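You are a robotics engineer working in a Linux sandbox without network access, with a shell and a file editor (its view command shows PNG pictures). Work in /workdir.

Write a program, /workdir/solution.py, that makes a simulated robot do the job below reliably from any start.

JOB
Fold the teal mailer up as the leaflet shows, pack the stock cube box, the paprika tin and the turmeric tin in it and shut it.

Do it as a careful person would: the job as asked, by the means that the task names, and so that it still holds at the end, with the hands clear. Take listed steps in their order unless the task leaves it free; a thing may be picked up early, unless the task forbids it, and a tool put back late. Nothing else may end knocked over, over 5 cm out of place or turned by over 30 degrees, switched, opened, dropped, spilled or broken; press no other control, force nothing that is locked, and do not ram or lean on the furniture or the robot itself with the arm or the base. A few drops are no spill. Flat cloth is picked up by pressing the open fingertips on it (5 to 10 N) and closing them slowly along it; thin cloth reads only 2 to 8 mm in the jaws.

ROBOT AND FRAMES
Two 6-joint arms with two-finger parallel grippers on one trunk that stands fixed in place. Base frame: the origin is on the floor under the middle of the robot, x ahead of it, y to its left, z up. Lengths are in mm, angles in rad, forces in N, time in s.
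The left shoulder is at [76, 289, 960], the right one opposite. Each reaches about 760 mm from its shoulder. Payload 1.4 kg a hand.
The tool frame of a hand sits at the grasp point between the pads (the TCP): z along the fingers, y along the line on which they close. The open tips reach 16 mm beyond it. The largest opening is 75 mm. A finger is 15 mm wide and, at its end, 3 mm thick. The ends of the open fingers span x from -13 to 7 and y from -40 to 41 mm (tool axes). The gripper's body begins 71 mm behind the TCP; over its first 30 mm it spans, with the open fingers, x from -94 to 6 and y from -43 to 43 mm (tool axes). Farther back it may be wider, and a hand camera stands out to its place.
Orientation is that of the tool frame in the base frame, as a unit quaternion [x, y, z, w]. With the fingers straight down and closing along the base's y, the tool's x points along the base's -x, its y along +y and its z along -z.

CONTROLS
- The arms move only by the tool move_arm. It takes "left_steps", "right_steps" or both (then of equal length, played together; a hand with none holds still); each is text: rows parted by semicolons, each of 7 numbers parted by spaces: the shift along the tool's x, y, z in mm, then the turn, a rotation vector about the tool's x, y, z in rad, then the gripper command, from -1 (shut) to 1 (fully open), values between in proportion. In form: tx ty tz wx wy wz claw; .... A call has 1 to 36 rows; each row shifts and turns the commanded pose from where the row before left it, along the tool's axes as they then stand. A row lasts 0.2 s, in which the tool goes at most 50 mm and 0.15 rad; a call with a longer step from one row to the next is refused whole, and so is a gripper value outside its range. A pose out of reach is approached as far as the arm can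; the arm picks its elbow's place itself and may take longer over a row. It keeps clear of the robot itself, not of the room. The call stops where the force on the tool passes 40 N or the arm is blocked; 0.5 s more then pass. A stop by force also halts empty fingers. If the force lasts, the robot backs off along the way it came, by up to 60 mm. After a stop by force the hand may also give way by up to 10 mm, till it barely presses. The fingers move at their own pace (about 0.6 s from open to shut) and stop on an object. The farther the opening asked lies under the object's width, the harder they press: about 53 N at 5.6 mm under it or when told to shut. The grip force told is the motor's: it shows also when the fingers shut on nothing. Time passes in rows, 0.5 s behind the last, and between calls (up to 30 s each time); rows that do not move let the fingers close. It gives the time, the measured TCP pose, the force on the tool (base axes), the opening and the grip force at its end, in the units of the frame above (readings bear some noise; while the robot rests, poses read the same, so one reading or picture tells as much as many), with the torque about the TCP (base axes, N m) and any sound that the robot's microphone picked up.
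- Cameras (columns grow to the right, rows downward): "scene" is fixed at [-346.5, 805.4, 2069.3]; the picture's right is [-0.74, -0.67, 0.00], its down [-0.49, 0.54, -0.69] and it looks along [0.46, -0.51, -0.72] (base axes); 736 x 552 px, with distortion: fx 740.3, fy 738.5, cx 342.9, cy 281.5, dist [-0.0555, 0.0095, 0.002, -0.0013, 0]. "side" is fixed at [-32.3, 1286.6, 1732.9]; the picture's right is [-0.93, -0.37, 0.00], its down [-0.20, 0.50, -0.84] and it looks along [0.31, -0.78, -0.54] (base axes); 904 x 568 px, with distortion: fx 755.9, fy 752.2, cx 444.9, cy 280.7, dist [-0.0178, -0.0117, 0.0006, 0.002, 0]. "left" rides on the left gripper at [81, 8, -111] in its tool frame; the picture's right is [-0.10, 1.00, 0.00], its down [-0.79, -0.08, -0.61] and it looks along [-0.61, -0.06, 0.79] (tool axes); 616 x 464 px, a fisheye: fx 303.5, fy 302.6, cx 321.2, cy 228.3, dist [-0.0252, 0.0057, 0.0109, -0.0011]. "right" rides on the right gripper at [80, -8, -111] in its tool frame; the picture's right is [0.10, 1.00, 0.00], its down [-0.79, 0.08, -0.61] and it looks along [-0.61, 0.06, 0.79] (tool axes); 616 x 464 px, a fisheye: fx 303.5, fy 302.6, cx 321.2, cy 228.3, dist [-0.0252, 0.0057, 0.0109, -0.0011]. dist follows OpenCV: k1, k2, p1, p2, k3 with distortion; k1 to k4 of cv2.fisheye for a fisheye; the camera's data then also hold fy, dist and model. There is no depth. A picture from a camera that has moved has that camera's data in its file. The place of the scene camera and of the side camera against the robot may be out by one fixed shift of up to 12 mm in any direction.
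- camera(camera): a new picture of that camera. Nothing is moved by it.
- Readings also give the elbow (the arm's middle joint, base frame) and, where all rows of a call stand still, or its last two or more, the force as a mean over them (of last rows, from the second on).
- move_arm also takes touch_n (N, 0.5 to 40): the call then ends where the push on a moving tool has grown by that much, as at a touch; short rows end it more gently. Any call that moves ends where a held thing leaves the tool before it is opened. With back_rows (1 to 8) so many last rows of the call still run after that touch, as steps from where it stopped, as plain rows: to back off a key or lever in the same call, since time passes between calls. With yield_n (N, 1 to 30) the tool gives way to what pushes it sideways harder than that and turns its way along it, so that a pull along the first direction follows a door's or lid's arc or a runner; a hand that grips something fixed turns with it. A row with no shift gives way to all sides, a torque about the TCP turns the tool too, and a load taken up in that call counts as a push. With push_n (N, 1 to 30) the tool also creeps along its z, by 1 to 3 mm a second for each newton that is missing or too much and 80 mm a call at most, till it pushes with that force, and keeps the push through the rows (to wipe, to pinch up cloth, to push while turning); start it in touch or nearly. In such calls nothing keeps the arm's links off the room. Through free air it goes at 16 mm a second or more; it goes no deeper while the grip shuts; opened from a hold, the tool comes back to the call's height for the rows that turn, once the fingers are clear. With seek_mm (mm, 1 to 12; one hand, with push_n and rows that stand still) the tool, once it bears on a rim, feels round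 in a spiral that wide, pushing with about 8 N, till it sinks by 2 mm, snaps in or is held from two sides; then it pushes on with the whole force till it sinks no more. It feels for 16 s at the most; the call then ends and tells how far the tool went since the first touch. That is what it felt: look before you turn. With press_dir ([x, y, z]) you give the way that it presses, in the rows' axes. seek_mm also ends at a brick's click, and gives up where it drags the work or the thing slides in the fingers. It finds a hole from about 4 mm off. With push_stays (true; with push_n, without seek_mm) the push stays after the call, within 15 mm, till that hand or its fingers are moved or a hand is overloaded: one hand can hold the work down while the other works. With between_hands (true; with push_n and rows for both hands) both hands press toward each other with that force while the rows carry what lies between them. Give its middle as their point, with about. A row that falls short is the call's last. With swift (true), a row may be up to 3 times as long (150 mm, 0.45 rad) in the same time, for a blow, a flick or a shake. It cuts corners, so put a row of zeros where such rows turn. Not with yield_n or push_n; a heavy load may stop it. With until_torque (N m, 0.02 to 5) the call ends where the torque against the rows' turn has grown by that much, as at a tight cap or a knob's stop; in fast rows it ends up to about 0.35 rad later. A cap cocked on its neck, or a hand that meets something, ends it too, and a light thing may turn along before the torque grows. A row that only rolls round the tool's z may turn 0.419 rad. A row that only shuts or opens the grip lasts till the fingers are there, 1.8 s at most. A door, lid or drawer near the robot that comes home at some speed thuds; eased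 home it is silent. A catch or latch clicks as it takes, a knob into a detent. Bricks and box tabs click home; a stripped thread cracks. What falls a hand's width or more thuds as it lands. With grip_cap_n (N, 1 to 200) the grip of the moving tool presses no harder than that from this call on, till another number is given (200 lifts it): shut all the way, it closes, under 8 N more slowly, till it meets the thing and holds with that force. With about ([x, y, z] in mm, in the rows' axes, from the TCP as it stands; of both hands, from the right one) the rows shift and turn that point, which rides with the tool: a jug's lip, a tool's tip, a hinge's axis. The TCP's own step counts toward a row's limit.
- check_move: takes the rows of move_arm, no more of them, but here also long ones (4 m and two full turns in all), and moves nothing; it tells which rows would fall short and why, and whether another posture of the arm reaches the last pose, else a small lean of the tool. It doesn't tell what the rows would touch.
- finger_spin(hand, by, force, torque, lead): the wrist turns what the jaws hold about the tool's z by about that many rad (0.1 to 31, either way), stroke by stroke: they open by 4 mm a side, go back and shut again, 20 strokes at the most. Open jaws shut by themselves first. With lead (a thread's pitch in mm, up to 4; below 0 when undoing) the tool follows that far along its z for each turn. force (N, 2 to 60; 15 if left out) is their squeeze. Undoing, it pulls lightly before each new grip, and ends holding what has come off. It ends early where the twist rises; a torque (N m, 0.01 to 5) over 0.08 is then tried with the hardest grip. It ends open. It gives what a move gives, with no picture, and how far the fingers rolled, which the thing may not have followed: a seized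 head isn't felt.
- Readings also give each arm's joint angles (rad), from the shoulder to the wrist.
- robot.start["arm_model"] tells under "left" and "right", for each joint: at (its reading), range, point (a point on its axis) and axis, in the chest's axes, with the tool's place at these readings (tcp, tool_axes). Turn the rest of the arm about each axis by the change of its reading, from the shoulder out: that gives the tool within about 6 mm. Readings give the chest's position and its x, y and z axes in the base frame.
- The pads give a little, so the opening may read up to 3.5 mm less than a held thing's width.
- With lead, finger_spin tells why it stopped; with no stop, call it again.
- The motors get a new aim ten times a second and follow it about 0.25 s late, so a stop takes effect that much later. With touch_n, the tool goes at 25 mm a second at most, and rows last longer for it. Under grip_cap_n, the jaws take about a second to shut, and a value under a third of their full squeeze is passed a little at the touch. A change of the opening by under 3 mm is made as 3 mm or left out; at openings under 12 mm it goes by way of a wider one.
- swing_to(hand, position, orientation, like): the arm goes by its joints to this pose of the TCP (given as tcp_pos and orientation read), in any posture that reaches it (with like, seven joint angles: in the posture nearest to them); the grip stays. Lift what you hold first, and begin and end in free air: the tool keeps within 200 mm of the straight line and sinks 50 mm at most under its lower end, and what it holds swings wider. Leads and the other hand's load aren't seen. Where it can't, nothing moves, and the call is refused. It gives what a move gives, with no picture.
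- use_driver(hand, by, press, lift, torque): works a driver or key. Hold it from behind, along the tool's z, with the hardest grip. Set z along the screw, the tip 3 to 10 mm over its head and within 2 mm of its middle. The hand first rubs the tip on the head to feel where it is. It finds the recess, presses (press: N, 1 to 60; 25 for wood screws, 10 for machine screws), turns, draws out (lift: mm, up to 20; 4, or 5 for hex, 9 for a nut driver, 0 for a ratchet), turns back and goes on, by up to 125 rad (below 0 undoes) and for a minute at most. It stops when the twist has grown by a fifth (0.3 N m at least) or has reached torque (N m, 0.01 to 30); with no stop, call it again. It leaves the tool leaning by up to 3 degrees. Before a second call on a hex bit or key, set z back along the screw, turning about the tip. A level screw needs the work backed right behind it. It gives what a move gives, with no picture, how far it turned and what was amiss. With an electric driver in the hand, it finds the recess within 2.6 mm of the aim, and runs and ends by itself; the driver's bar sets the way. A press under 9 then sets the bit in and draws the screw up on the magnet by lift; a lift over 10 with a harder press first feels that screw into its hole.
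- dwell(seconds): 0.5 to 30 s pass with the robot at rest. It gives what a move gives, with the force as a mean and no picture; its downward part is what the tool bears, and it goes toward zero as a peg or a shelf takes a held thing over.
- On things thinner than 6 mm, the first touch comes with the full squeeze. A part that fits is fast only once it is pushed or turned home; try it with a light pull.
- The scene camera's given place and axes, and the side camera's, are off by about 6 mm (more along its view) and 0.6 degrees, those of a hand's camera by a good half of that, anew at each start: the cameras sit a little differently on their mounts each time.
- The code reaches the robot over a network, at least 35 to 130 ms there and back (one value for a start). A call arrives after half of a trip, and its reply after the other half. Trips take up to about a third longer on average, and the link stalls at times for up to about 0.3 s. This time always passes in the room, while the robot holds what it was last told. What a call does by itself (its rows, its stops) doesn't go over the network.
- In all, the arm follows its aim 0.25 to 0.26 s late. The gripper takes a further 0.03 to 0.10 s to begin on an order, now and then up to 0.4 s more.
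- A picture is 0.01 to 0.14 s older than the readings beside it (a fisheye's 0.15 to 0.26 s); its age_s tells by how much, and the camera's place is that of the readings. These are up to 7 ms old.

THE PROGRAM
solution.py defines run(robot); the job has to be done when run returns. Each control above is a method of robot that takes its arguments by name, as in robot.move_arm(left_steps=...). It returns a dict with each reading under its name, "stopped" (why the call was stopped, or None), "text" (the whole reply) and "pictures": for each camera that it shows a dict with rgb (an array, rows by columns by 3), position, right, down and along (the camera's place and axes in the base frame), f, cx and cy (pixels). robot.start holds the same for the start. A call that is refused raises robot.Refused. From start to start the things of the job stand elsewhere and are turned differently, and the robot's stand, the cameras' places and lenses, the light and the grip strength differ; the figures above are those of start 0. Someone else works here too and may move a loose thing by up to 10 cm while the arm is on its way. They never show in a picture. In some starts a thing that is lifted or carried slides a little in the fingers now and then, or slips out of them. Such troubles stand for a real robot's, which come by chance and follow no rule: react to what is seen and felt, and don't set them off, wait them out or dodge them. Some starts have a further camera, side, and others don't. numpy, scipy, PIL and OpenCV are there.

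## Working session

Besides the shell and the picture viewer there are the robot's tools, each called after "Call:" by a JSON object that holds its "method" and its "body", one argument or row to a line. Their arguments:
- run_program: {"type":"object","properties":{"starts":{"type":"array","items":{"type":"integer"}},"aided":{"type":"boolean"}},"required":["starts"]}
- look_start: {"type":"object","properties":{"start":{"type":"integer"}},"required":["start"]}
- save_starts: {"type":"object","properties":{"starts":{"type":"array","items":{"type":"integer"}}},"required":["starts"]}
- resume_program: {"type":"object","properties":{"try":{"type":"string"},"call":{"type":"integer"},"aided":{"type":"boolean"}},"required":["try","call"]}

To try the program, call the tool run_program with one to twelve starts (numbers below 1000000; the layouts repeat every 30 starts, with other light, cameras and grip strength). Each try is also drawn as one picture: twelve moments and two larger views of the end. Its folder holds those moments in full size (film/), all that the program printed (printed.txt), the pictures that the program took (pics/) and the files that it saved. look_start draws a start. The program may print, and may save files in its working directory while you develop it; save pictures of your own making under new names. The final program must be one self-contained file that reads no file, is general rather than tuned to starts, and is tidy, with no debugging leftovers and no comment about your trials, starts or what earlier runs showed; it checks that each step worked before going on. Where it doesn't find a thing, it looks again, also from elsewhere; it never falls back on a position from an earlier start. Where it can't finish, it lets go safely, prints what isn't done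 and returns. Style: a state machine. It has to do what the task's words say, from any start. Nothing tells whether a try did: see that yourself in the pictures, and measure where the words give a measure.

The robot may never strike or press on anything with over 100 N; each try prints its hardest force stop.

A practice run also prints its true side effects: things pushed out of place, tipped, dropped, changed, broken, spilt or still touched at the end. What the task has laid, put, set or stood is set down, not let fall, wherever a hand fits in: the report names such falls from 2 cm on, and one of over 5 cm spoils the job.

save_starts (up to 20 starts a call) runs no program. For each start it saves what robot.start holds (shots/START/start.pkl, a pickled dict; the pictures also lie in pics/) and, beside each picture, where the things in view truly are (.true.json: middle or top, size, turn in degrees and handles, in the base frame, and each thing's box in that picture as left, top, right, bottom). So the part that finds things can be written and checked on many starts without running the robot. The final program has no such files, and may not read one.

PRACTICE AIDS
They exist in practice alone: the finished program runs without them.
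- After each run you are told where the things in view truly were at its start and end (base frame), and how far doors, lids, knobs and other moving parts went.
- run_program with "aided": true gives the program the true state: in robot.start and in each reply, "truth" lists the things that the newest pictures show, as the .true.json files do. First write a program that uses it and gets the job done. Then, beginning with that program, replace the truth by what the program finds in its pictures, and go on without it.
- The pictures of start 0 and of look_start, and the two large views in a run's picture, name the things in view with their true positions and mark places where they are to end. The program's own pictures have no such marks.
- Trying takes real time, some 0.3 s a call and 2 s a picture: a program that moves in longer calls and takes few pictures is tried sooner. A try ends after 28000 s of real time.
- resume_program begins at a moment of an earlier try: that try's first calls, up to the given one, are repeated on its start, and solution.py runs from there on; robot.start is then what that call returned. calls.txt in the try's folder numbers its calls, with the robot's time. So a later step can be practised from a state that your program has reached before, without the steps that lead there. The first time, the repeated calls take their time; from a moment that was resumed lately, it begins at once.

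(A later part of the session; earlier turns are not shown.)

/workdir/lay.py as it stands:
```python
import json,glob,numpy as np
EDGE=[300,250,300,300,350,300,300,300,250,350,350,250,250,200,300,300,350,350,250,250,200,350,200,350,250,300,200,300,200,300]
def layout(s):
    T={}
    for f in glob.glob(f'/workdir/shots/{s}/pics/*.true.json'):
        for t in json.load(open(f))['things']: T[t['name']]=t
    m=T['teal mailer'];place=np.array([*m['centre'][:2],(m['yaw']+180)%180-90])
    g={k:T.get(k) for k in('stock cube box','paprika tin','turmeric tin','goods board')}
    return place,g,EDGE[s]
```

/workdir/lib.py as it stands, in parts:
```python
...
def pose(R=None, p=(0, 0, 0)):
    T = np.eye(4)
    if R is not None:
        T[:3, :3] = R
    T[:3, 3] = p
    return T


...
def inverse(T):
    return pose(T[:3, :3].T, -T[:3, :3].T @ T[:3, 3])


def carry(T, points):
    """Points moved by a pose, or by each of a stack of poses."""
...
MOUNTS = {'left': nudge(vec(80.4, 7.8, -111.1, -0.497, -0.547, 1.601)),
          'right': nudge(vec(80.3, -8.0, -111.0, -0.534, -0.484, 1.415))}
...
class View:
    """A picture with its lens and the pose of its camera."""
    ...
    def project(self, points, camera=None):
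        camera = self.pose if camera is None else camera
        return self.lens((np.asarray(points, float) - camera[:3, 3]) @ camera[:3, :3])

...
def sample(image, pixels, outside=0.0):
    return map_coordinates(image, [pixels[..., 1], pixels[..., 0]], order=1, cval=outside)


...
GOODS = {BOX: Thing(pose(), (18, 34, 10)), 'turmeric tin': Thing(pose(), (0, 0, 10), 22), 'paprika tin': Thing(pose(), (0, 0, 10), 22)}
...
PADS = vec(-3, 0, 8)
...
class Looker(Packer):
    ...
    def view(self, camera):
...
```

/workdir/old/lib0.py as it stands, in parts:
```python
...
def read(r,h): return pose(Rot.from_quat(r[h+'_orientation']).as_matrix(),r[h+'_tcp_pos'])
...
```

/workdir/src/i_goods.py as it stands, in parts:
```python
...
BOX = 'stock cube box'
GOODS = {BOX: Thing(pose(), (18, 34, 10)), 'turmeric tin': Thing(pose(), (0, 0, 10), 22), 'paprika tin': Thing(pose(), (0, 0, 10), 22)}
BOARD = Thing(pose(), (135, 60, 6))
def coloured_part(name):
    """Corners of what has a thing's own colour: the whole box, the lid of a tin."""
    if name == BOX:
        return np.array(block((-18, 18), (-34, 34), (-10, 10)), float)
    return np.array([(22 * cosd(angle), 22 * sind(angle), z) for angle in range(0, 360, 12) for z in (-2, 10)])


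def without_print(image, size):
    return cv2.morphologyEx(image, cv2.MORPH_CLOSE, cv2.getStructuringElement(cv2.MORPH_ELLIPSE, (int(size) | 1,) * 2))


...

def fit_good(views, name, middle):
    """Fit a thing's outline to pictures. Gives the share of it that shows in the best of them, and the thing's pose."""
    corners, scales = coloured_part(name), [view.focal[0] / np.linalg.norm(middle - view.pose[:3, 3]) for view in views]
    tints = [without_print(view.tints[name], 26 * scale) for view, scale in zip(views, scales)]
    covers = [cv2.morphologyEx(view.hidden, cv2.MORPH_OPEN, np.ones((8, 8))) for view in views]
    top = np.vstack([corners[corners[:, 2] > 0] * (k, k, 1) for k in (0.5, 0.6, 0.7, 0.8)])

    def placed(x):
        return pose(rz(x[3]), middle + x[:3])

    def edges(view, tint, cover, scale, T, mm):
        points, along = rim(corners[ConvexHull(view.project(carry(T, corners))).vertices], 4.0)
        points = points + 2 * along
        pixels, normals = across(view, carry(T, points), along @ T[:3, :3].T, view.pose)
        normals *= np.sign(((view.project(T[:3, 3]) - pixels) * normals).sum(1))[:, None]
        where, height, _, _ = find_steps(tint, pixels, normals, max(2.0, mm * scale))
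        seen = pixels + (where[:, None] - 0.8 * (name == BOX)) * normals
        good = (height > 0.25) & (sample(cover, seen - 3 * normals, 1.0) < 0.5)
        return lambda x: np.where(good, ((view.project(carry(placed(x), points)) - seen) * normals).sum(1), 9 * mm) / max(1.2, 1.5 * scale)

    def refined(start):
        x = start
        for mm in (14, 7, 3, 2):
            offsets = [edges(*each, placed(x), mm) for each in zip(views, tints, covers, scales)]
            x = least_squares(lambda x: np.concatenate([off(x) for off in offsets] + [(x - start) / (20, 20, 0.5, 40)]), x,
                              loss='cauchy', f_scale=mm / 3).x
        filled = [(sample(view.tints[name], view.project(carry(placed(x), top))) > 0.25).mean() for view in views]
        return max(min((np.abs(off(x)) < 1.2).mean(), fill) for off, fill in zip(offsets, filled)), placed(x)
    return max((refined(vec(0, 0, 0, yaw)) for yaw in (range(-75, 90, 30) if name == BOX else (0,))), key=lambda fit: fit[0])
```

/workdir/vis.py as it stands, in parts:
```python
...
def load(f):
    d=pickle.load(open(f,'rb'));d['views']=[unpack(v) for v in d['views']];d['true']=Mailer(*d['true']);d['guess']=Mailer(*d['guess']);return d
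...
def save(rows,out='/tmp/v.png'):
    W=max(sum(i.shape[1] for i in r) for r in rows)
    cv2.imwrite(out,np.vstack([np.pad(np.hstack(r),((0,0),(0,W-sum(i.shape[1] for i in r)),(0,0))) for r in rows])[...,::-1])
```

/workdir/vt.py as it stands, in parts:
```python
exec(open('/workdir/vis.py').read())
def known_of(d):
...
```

```bash
cd /workdir; grep -n "^TABLE\|TABLE =" src/*.py; cat > /tmp/g8.py <<'EOF'
exec(open('/workdir/vis.py').read());exec(open('/workdir/off.py').read())
import json,os
src=open('/workdir/src/i_goods.py').read()
exec(src[src.index('def fit_good'):].replace('def fit_good','def fit_free').replace('(20, 20, 0.5, 40)','(20, 20, 20, 40)'))
rows=[]
for run,name,n in (('219','turmeric tin',754),('219','turmeric tin',756),('219','turmeric tin',770),('213',BOX,879)):
    f=f'runs/103_start{run}/pics/{n}_right.png';J=json.load(open(f[:-3]+'json'));v=View({**J,'rgb':cv2.imread(f)[...,::-1]})
    T=v.pose@inverse(MOUNTS['right']);g=carry(T,PADS)-(0,0,40)
    s,G=max((fit_free([v],name,g+d) for d in((0,0,0),(12,0,0),(12,0,10))),key=lambda t:t[0]);s,G=fit_free([v],name,G[:3,3])
    P=v.project(carry(G,coloured_part(name)));c=P.mean(0);S=2
    A=np.array([[S,0,200-S*c[0]],[0,S,160-S*c[1]]])
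    ims=[cv2.warpAffine(x,A,(400,320),flags=cv2.INTER_CUBIC) for x in (v.rgb,np.uint8(255*np.dstack([v.tints[name]]*3)),np.uint8(255*np.dstack([v.hidden]*3)))]
    for im in ims:
        for p in P@A[:,:2].T+A[:,2]: cv2.circle(im,(int(p[0]),int(p[1])),2,(255,0,255),-1)
    rows.append(ims)
save(rows)
EOF
python3 /tmp/g8.py
```

```text
src/d_flat.py:12:TABLE = 740.0
```

View /tmp/v.png

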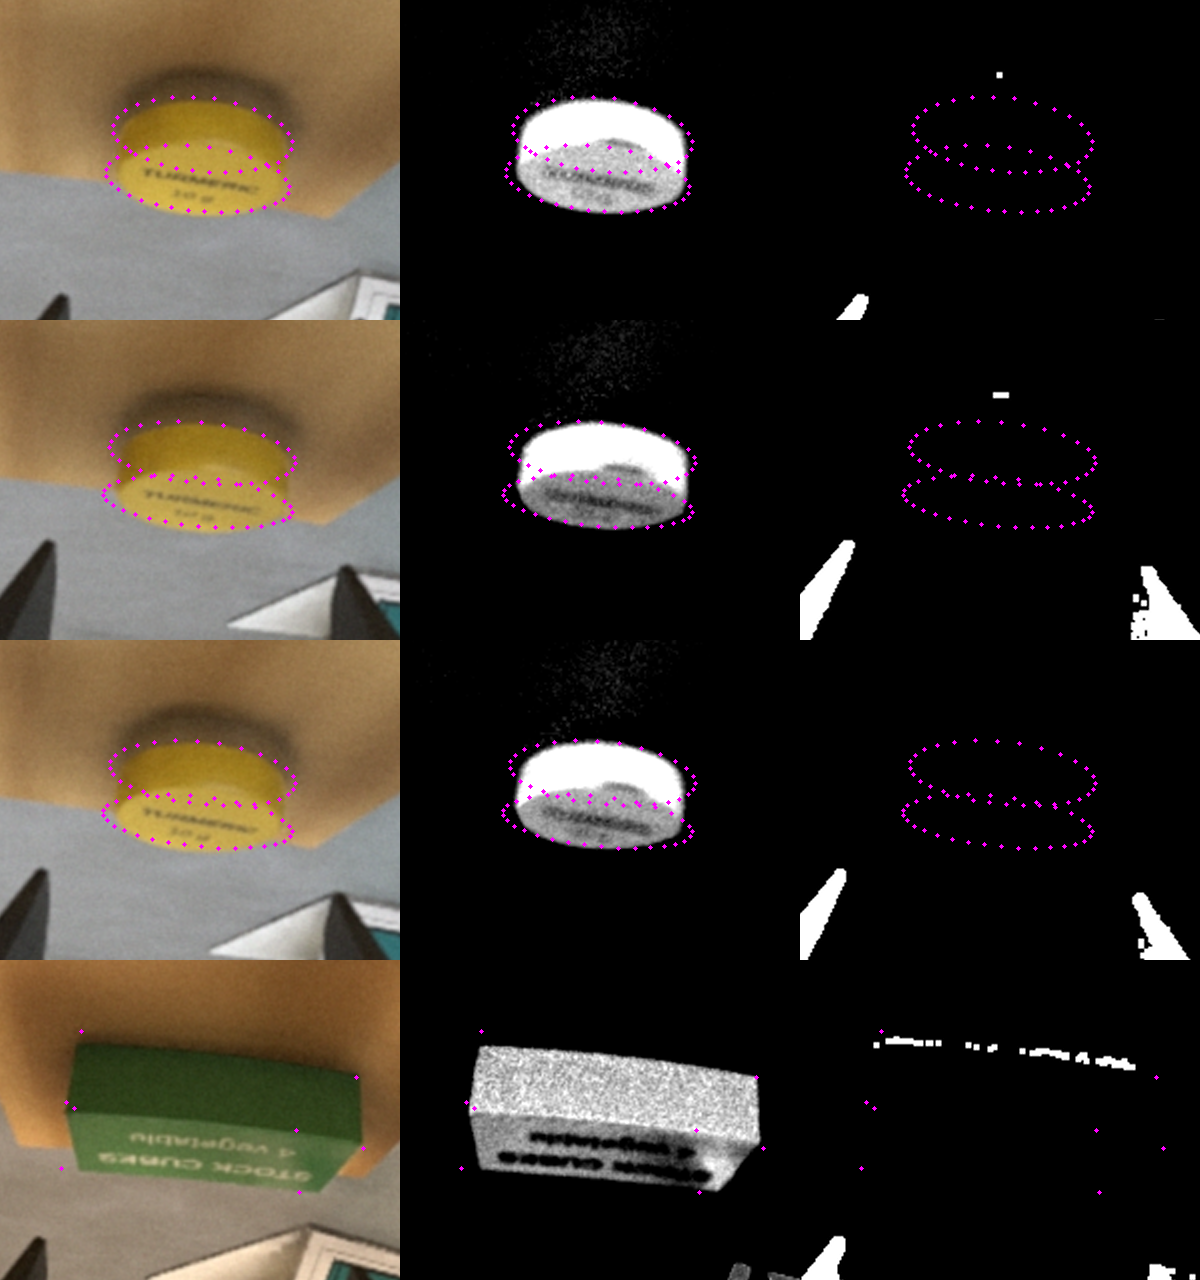

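```bash
cd /workdir; cat > /tmp/g9.py <<'EOF'
exec(open('/workdir/vis.py').read());exec(open('/workdir/off.py').read())
import json,os
cv2.setNumThreads(1)
items=[]
for run in sorted(glob.glob('runs/103_start*')):
    if not os.path.isdir(run): continue
    P=sorted(glob.glob(f'{run}/pics/*.png'));num=lambda f:int(os.path.basename(f).split('_')[0])
    cams=[int(l.split()[0]) for l in open(f'{run}/calls.txt') if 'camera' in l]
    pics=[f for f in sorted(P,key=num) if num(f)>0]
    for c,f in list(zip(cams[::-1],pics[::-1]))[::-1]:
        if c<500 or 'right' not in f or c-1 in cams or c+1 in cams: continue
        J=json.load(open(f[:-3]+'json'));v=View({**J,'rgb':cv2.imread(f)[...,::-1]})
        T=v.pose@inverse(MOUNTS['right']);g=carry(T,PADS)-(0,0,45)
        px=v.project(g+np.random.default_rng(0).uniform(-20,20,(300,3)))
        sc={n:sample(v.tints[n],px).mean() for n in GOODS};name=max(sc,key=sc.get)
        if sc[name]<0.1: print('none',f);continue
        items.append((f,name,g,np.degrees(np.arccos(-T[2,2]))))
pickle.dump(items,open('/tmp/close.pkl','wb'));print(len(items),Counter(i[1] for i in items))
print(np.round(sorted(i[3] for i in items)))
EOF
python3 /tmp/g9.py; nproc
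```

```text
none runs/103_start216/pics/753_right.png
none runs/103_start219/pics/717_right.png
74 Counter({'turmeric tin': 27, 'paprika tin': 25, 'stock cube box': 22})
[27. 27. 30. 30. 31. 31. 32. 32. 32. 32. 32. 32. 32. 32. 33. 34. 34. 34. 34. 34. 34. 34. 34. 35. 35. 35. 36. 36. 36. 36. 36. 37. 37. 37. 38. 38. 38. 38. 39. 39. 39. 39. 44. 44. 44. 44. 45. 45. 45.
 46. 46. 46. 46. 47. 47. 47. 47. 47. 48. 49. 49. 50. 50. 50. 50. 51. 51. 51. 51. 51. 51. 51. 51. 52.]
2
```

```bash
cd /workdir; cat > /tmp/g10.py <<'EOF'
exec(open('/workdir/vis.py').read());exec(open('/workdir/off.py').read())
import json,os
cv2.setNumThreads(1)
src=open('/workdir/src/i_goods.py').read();base=src[src.index('def fit_good'):]
def variant(*subs):
    s=base
    for a,b in subs:
        assert a in s,a
        s=s.replace(a,b)
    d=dict(globals());exec(s,d);return d['fit_good']
FREE=('(20, 20, 0.5, 40)','(20, 20, 20, 40)')
SAT=('without_print(view.tints[name], 26 * scale)','without_print(np.minimum(1, 1.8 * view.tints[name]), 26 * scale)')
SATF=('(sample(view.tints[name], view.project(carry(placed(x), top))) > 0.25).mean() for view in views','(sample(tint, view.project(carry(placed(x), top))) > 0.25).mean() for view, tint in zip(views, tints)')
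MORE=('(14, 7, 3, 2)','(14, 14, 7, 3, 2)')
V={'free':variant(FREE),'sat':variant(FREE,SAT),'sat more':variant(FREE,SAT,MORE),'sat more f':variant(FREE,SAT,MORE,SATF)}
items=pickle.load(open('/tmp/close.pkl','rb'));k=int(sys.argv[1]);out=[]
for f,name,g,lean in items[k::2]:
    J=json.load(open(f[:-3]+'json'));v=View({**J,'rgb':cv2.imread(f)[...,::-1]})
    s,G=max((V['sat more f']([v],name,g+d) for d in((0,0,0),(12,0,-8),(0,0,-15))),key=lambda t:t[0]);s,G=V['sat more f']([v],name,G[:3,3])
    rng=np.random.default_rng(1);starts=[G[:3,3]+rng.uniform(-1,1,3)*(12,10,14) for _ in range(3)]
    line=f'{f[14:17]} {f[-13:-10]} {name[:4]} {lean:.0f} {s:.2f}'
    for key,fit in V.items():
        R=[fit([v],name,p) for p in starts];line+=' | '+' '.join(f'{100*a:.0f}:{np.linalg.norm(T[:3,3]-G[:3,3]):.0f}' for a,T in R)
    print(line,flush=True)
EOF
(python3 /tmp/g10.py 0 > /tmp/o0.txt &  python3 /tmp/g10.py 1 > /tmp/o1.txt; wait); sort /tmp/o0.txt /tmp/o1.txt
```

```text
210 686 turm 34 1.00 | 100:3 100:3 100:3 | 100:0 100:0 100:0 | 100:0 100:0 100:0 | 100:0 100:0 100:0
210 736 papr 34 1.00 | 92:3 92:3 91:3 | 94:0 92:0 93:0 | 94:0 92:0 93:0 | 100:0 100:0 100:0
210 738 papr 33 1.00 | 95:2 92:2 94:2 | 92:0 92:0 91:0 | 92:0 91:0 93:0 | 100:0 100:0 100:0
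210 761 stoc 47 1.00 | 100:1 100:1 100:1 | 100:0 100:0 100:0 | 100:0 100:0 100:0 | 100:0 100:0 100:0
210 763 stoc 47 1.00 | 100:1 100:1 100:1 | 100:0 100:0 100:0 | 100:0 100:0 100:0 | 100:0 100:0 100:0
213 796 turm 39 0.98 | 100:4 100:5 100:5 | 100:0 100:0 100:0 | 100:0 100:0 100:0 | 100:0 100:0 100:0
213 798 turm 39 1.00 | 100:4 100:4 100:4 | 100:1 100:0 100:1 | 100:1 100:1 100:1 | 100:1 100:1 100:1
213 837 papr 34 1.00 | 94:3 95:3 95:2 | 96:0 97:0 96:1 | 95:0 97:0 95:0 | 100:0 100:0 100:0
213 839 papr 34 1.00 | 96:3 98:3 96:3 | 98:0 98:1 98:0 | 98:0 98:0 98:0 | 100:0 100:0 100:0
213 862 stoc 46 0.97 | 69:0 63:82 63:82 | 62:0 65:79 62:0 | 75:2 65:79 69:2 | 97:0 97:0 97:0
213 864 stoc 46 0.94 | 62:1 63:81 63:81 | 62:0 63:77 62:0 | 62:0 63:77 62:0 | 94:0 94:0 94:0
213 877 stoc 46 0.94 | 62:1 63:78 65:78 | 62:0 65:75 62:0 | 69:2 65:75 69:2 | 94:0 94:0 94:0
213 879 stoc 46 0.94 | 56:0 50:1 50:1 | 56:1 50:0 50:0 | 63:78 65:74 56:2 | 94:0 94:0 94:0
216 765 turm 31 0.83 | 86:4 85:3 86:2 | 85:0 85:0 86:0 | 83:0 85:0 85:0 | 83:0 85:0 85:0
216 767 turm 31 0.82 | 85:3 86:3 83:3 | 83:0 85:0 82:0 | 83:0 85:1 82:0 | 83:0 85:1 82:0
216 769 turm 32 0.86 | 88:3 92:3 89:3 | 86:0 88:0 86:0 | 85:0 89:0 86:0 | 85:0 89:0 86:0
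216 792 papr 37 1.00 | 90:2 90:2 90:2 | 91:0 91:0 91:0 | 91:0 91:0 91:0 | 100:0 100:0 100:0
216 794 papr 37 1.00 | 90:1 90:1 90:1 | 91:0 90:0 92:0 | 91:0 90:0 92:0 | 100:0 100:0 100:0
216 796 papr 37 1.00 | 92:2 91:2 91:1 | 91:0 92:0 91:0 | 91:0 92:0 91:0 | 100:0 100:0 100:0
216 809 papr 38 1.00 | 92:3 92:3 92:3 | 93:0 93:0 93:0 | 93:0 93:0 93:0 | 100:0 100:0 100:0
216 811 papr 38 1.00 | 94:2 94:2 92:2 | 94:0 94:0 93:0 | 94:0 94:0 93:0 | 100:0 100:0 100:0
216 813 papr 39 1.00 | 95:2 92:2 92:2 | 93:0 92:0 94:0 | 93:0 93:0 94:0 | 100:0 100:0 100:0
216 815 papr 39 1.00 | 92:2 92:2 92:2 | 93:0 93:0 93:0 | 93:0 93:0 93:0 | 100:0 100:0 100:0
216 855 stoc 44 1.00 | 94:1 94:1 94:1 | 88:0 88:0 88:0 | 88:0 88:0 88:0 | 100:0 100:0 100:0
216 857 stoc 44 1.00 | 88:1 88:1 88:1 | 88:0 88:0 88:0 | 88:0 88:0 88:0 | 100:0 100:0 100:0
217 697 turm 35 0.94 | 95:4 95:4 95:4 | 95:0 94:0 95:0 | 95:0 94:0 95:0 | 95:0 94:0 95:0
217 699 turm 34 0.97 | 97:4 98:4 98:4 | 97:0 97:0 95:0 | 97:0 97:0 97:0 | 97:0 97:0 97:0
217 722 papr 35 0.95 | 94:3 92:3 92:3 | 95:0 94:0 94:0 | 94:0 93:1 94:0 | 94:0 95:1 95:0
217 724 papr 35 0.82 | 83:3 83:3 83:3 | 82:0 82:0 82:0 | 82:0 82:0 82:0 | 82:0 82:0 82:0
217 747 stoc 47 0.92 | 75:1 75:1 75:1 | 81:0 81:0 88:0 | 81:1 75:2 88:0 | 90:1 89:1 92:0
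217 749 stoc 48 0.95 | 81:1 81:1 81:1 | 81:0 81:0 81:0 | 81:0 81:0 81:0 | 95:0 95:0 95:0
219 692 stoc 49 1.00 | 100:2 100:2 100:2 | 100:0 100:0 100:0 | 100:0 100:0 100:0 | 100:0 100:0 100:0
219 694 stoc 50 0.90 | 94:1 94:1 94:1 | 90:0 90:0 90:0 | 90:0 92:0 90:0 | 90:0 92:0 90:0
219 729 papr 38 1.00 | 96:2 96:1 95:2 | 95:1 92:5 95:0 | 95:1 93:5 96:1 | 100:1 100:5 100:1
219 731 papr 38 1.00 | 97:2 93:3 93:1 | 92:2 95:1 93:1 | 95:0 94:0 93:1 | 100:0 100:0 100:1
219 754 turm 52 0.80 | 70:3 97:0 92:0 | 73:2 100:3 89:5 | 77:2 70:1 85:1 | 77:2 70:1 85:1
219 756 turm 51 0.61 | 64:9 35:6 55:3 | 58:2 50:6 62:1 | 52:4 55:4 39:5 | 52:4 55:4 39:5
219 768 turm 51 0.64 | 74:1 80:7 76:2 | 88:5 73:2 68:0 | 71:1 70:2 77:8 | 71:1 70:2 77:8
219 770 turm 51 0.08 | 70:10 59:9 24:11 | 64:9 70:9 38:9 | 36:9 38:9 67:11 | 36:9 38:9 67:11
219 782 turm 51 0.61 | 62:1 82:5 62:3 | 97:3 80:3 59:1 | 100:5 62:2 100:4 | 100:5 62:2 100:4
219 784 turm 51 0.48 | 61:7 53:2 20:8 | 76:3 53:4 47:2 | 27:1 56:3 48:1 | 27:1 56:3 48:1
219 796 turm 51 0.61 | 62:3 68:3 100:3 | 73:2 83:0 62:0 | 62:1 62:1 62:2 | 62:1 62:1 62:2
219 798 turm 51 0.39 | 36:1 52:4 29:3 | 41:1 50:1 48:2 | 55:2 56:14 27:7 | 55:2 56:14 27:7
219 810 turm 51 0.68 | 62:4 67:6 61:5 | 73:4 74:4 68:3 | 73:5 61:3 64:3 | 73:5 61:3 64:3
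219 812 turm 50 0.53 | 45:1 55:7 48:7 | 59:1 53:4 44:3 | 47:5 61:3 58:2 | 47:5 61:3 58:2
221 744 turm 34 1.00 | 100:4 100:4 100:3 | 100:0 100:0 100:0 | 100:0 100:0 100:0 | 100:0 100:0 100:0
221 746 turm 34 1.00 | 100:4 100:4 100:4 | 100:0 100:0 100:0 | 100:0 100:0 100:0 | 100:0 100:0 100:0
221 768 papr 34 1.00 | 92:3 95:3 92:3 | 92:0 95:0 92:0 | 92:0 95:0 92:0 | 100:0 100:0 100:0
221 884 stoc 47 1.00 | 94:1 94:1 94:1 | 94:0 94:0 94:0 | 94:0 94:0 94:0 | 100:0 100:0 100:0
221 886 stoc 47 1.00 | 100:1 100:1 100:1 | 100:0 100:0 100:0 | 100:0 100:0 100:0 | 100:0 100:0 100:0
225 794 turm 32 1.00 | 100:4 100:4 100:4 | 100:0 100:0 100:0 | 100:0 100:0 100:0 | 100:0 100:0 100:0
225 817 papr 32 1.00 | 94:2 92:2 92:2 | 95:0 90:0 90:0 | 95:0 90:0 90:0 | 100:0 100:0 100:0
225 819 papr 32 1.00 | 95:2 90:2 90:2 | 95:0 90:0 90:0 | 95:0 90:0 90:0 | 100:0 100:0 100:0
225 842 stoc 50 0.97 | 97:1 97:1 97:1 | 97:0 97:0 97:0 | 97:0 97:0 97:0 | 97:0 97:0 97:0
225 844 stoc 50 1.00 | 100:1 100:1 100:1 | 100:0 100:0 100:0 | 100:0 100:0 100:0 | 100:0 100:0 100:0
227 737 turm 32 0.92 | 92:4 94:4 94:4 | 91:0 91:0 91:0 | 91:0 91:0 91:0 | 91:0 91:0 91:0
227 757 turm 32 0.95 | 95:4 95:4 95:4 | 94:0 94:0 94:0 | 94:0 94:0 94:0 | 94:0 94:0 94:0
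227 781 papr 32 1.00 | 96:4 94:4 95:4 | 94:0 94:0 94:0 | 94:0 94:0 95:0 | 100:0 100:0 100:0
227 783 papr 32 1.00 | 94:4 94:4 94:4 | 96:0 96:0 96:0 | 96:0 96:0 96:0 | 100:0 100:0 100:0
227 806 stoc 45 1.00 | 88:1 88:1 88:1 | 88:0 88:0 88:0 | 88:0 88:0 88:0 | 100:0 100:0 100:0
227 808 stoc 44 1.00 | 88:1 88:1 88:1 | 88:0 88:0 88:0 | 88:0 88:0 88:0 | 100:0 100:0 100:0
227 810 stoc 44 1.00 | 88:1 88:1 88:1 | 88:0 88:0 88:0 | 88:0 88:0 88:0 | 100:0 100:0 100:0
231 858 stoc 45 0.98 | 94:1 94:1 94:1 | 94:0 94:0 94:0 | 94:0 94:0 94:0 | 98:0 98:0 98:0
231 860 stoc 45 0.98 | 94:1 94:1 94:1 | 94:0 94:0 94:0 | 94:0 94:0 94:0 | 98:0 98:0 98:0
231 883 papr 30 1.00 | 94:3 95:3 95:3 | 96:0 94:0 94:0 | 95:0 94:0 94:0 | 100:0 100:0 100:0
231 885 papr 30 1.00 | 95:3 94:3 94:3 | 97:0 94:0 93:0 | 97:0 94:0 93:0 | 100:0 100:0 100:0
231 908 turm 27 1.00 | 100:3 100:4 100:3 | 100:1 100:0 100:0 | 100:0 100:0 100:0 | 100:0 100:0 100:0
231 910 turm 27 1.00 | 100:4 100:4 100:4 | 100:0 100:0 100:0 | 100:0 100:0 100:0 | 100:0 100:0 100:0
237 716 turm 36 1.00 | 100:4 100:3 100:4 | 100:0 100:0 100:0 | 100:0 100:0 100:0 | 100:0 100:0 100:0
237 718 turm 36 1.00 | 100:3 100:4 100:1 | 98:0 98:0 98:0 | 98:0 98:0 98:0 | 98:0 98:0 98:0
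237 786 papr 36 1.00 | 95:2 94:2 96:2 | 96:0 96:0 95:0 | 95:0 96:0 96:0 | 100:0 100:0 100:0
237 798 papr 36 1.00 | 94:3 94:3 94:2 | 96:1 94:0 93:0 | 96:0 96:1 94:0 | 100:0 100:1 100:0
237 800 papr 36 1.00 | 94:2 96:2 94:2 | 94:0 93:1 96:1 | 94:0 94:0 93:1 | 100:0 100:0 100:1
237 824 stoc 49 0.89 | 68:1 63:2 68:1 | 77:2 71:3 76:2 | 77:2 79:2 75:2 | 87:0 90:0 90:0
```

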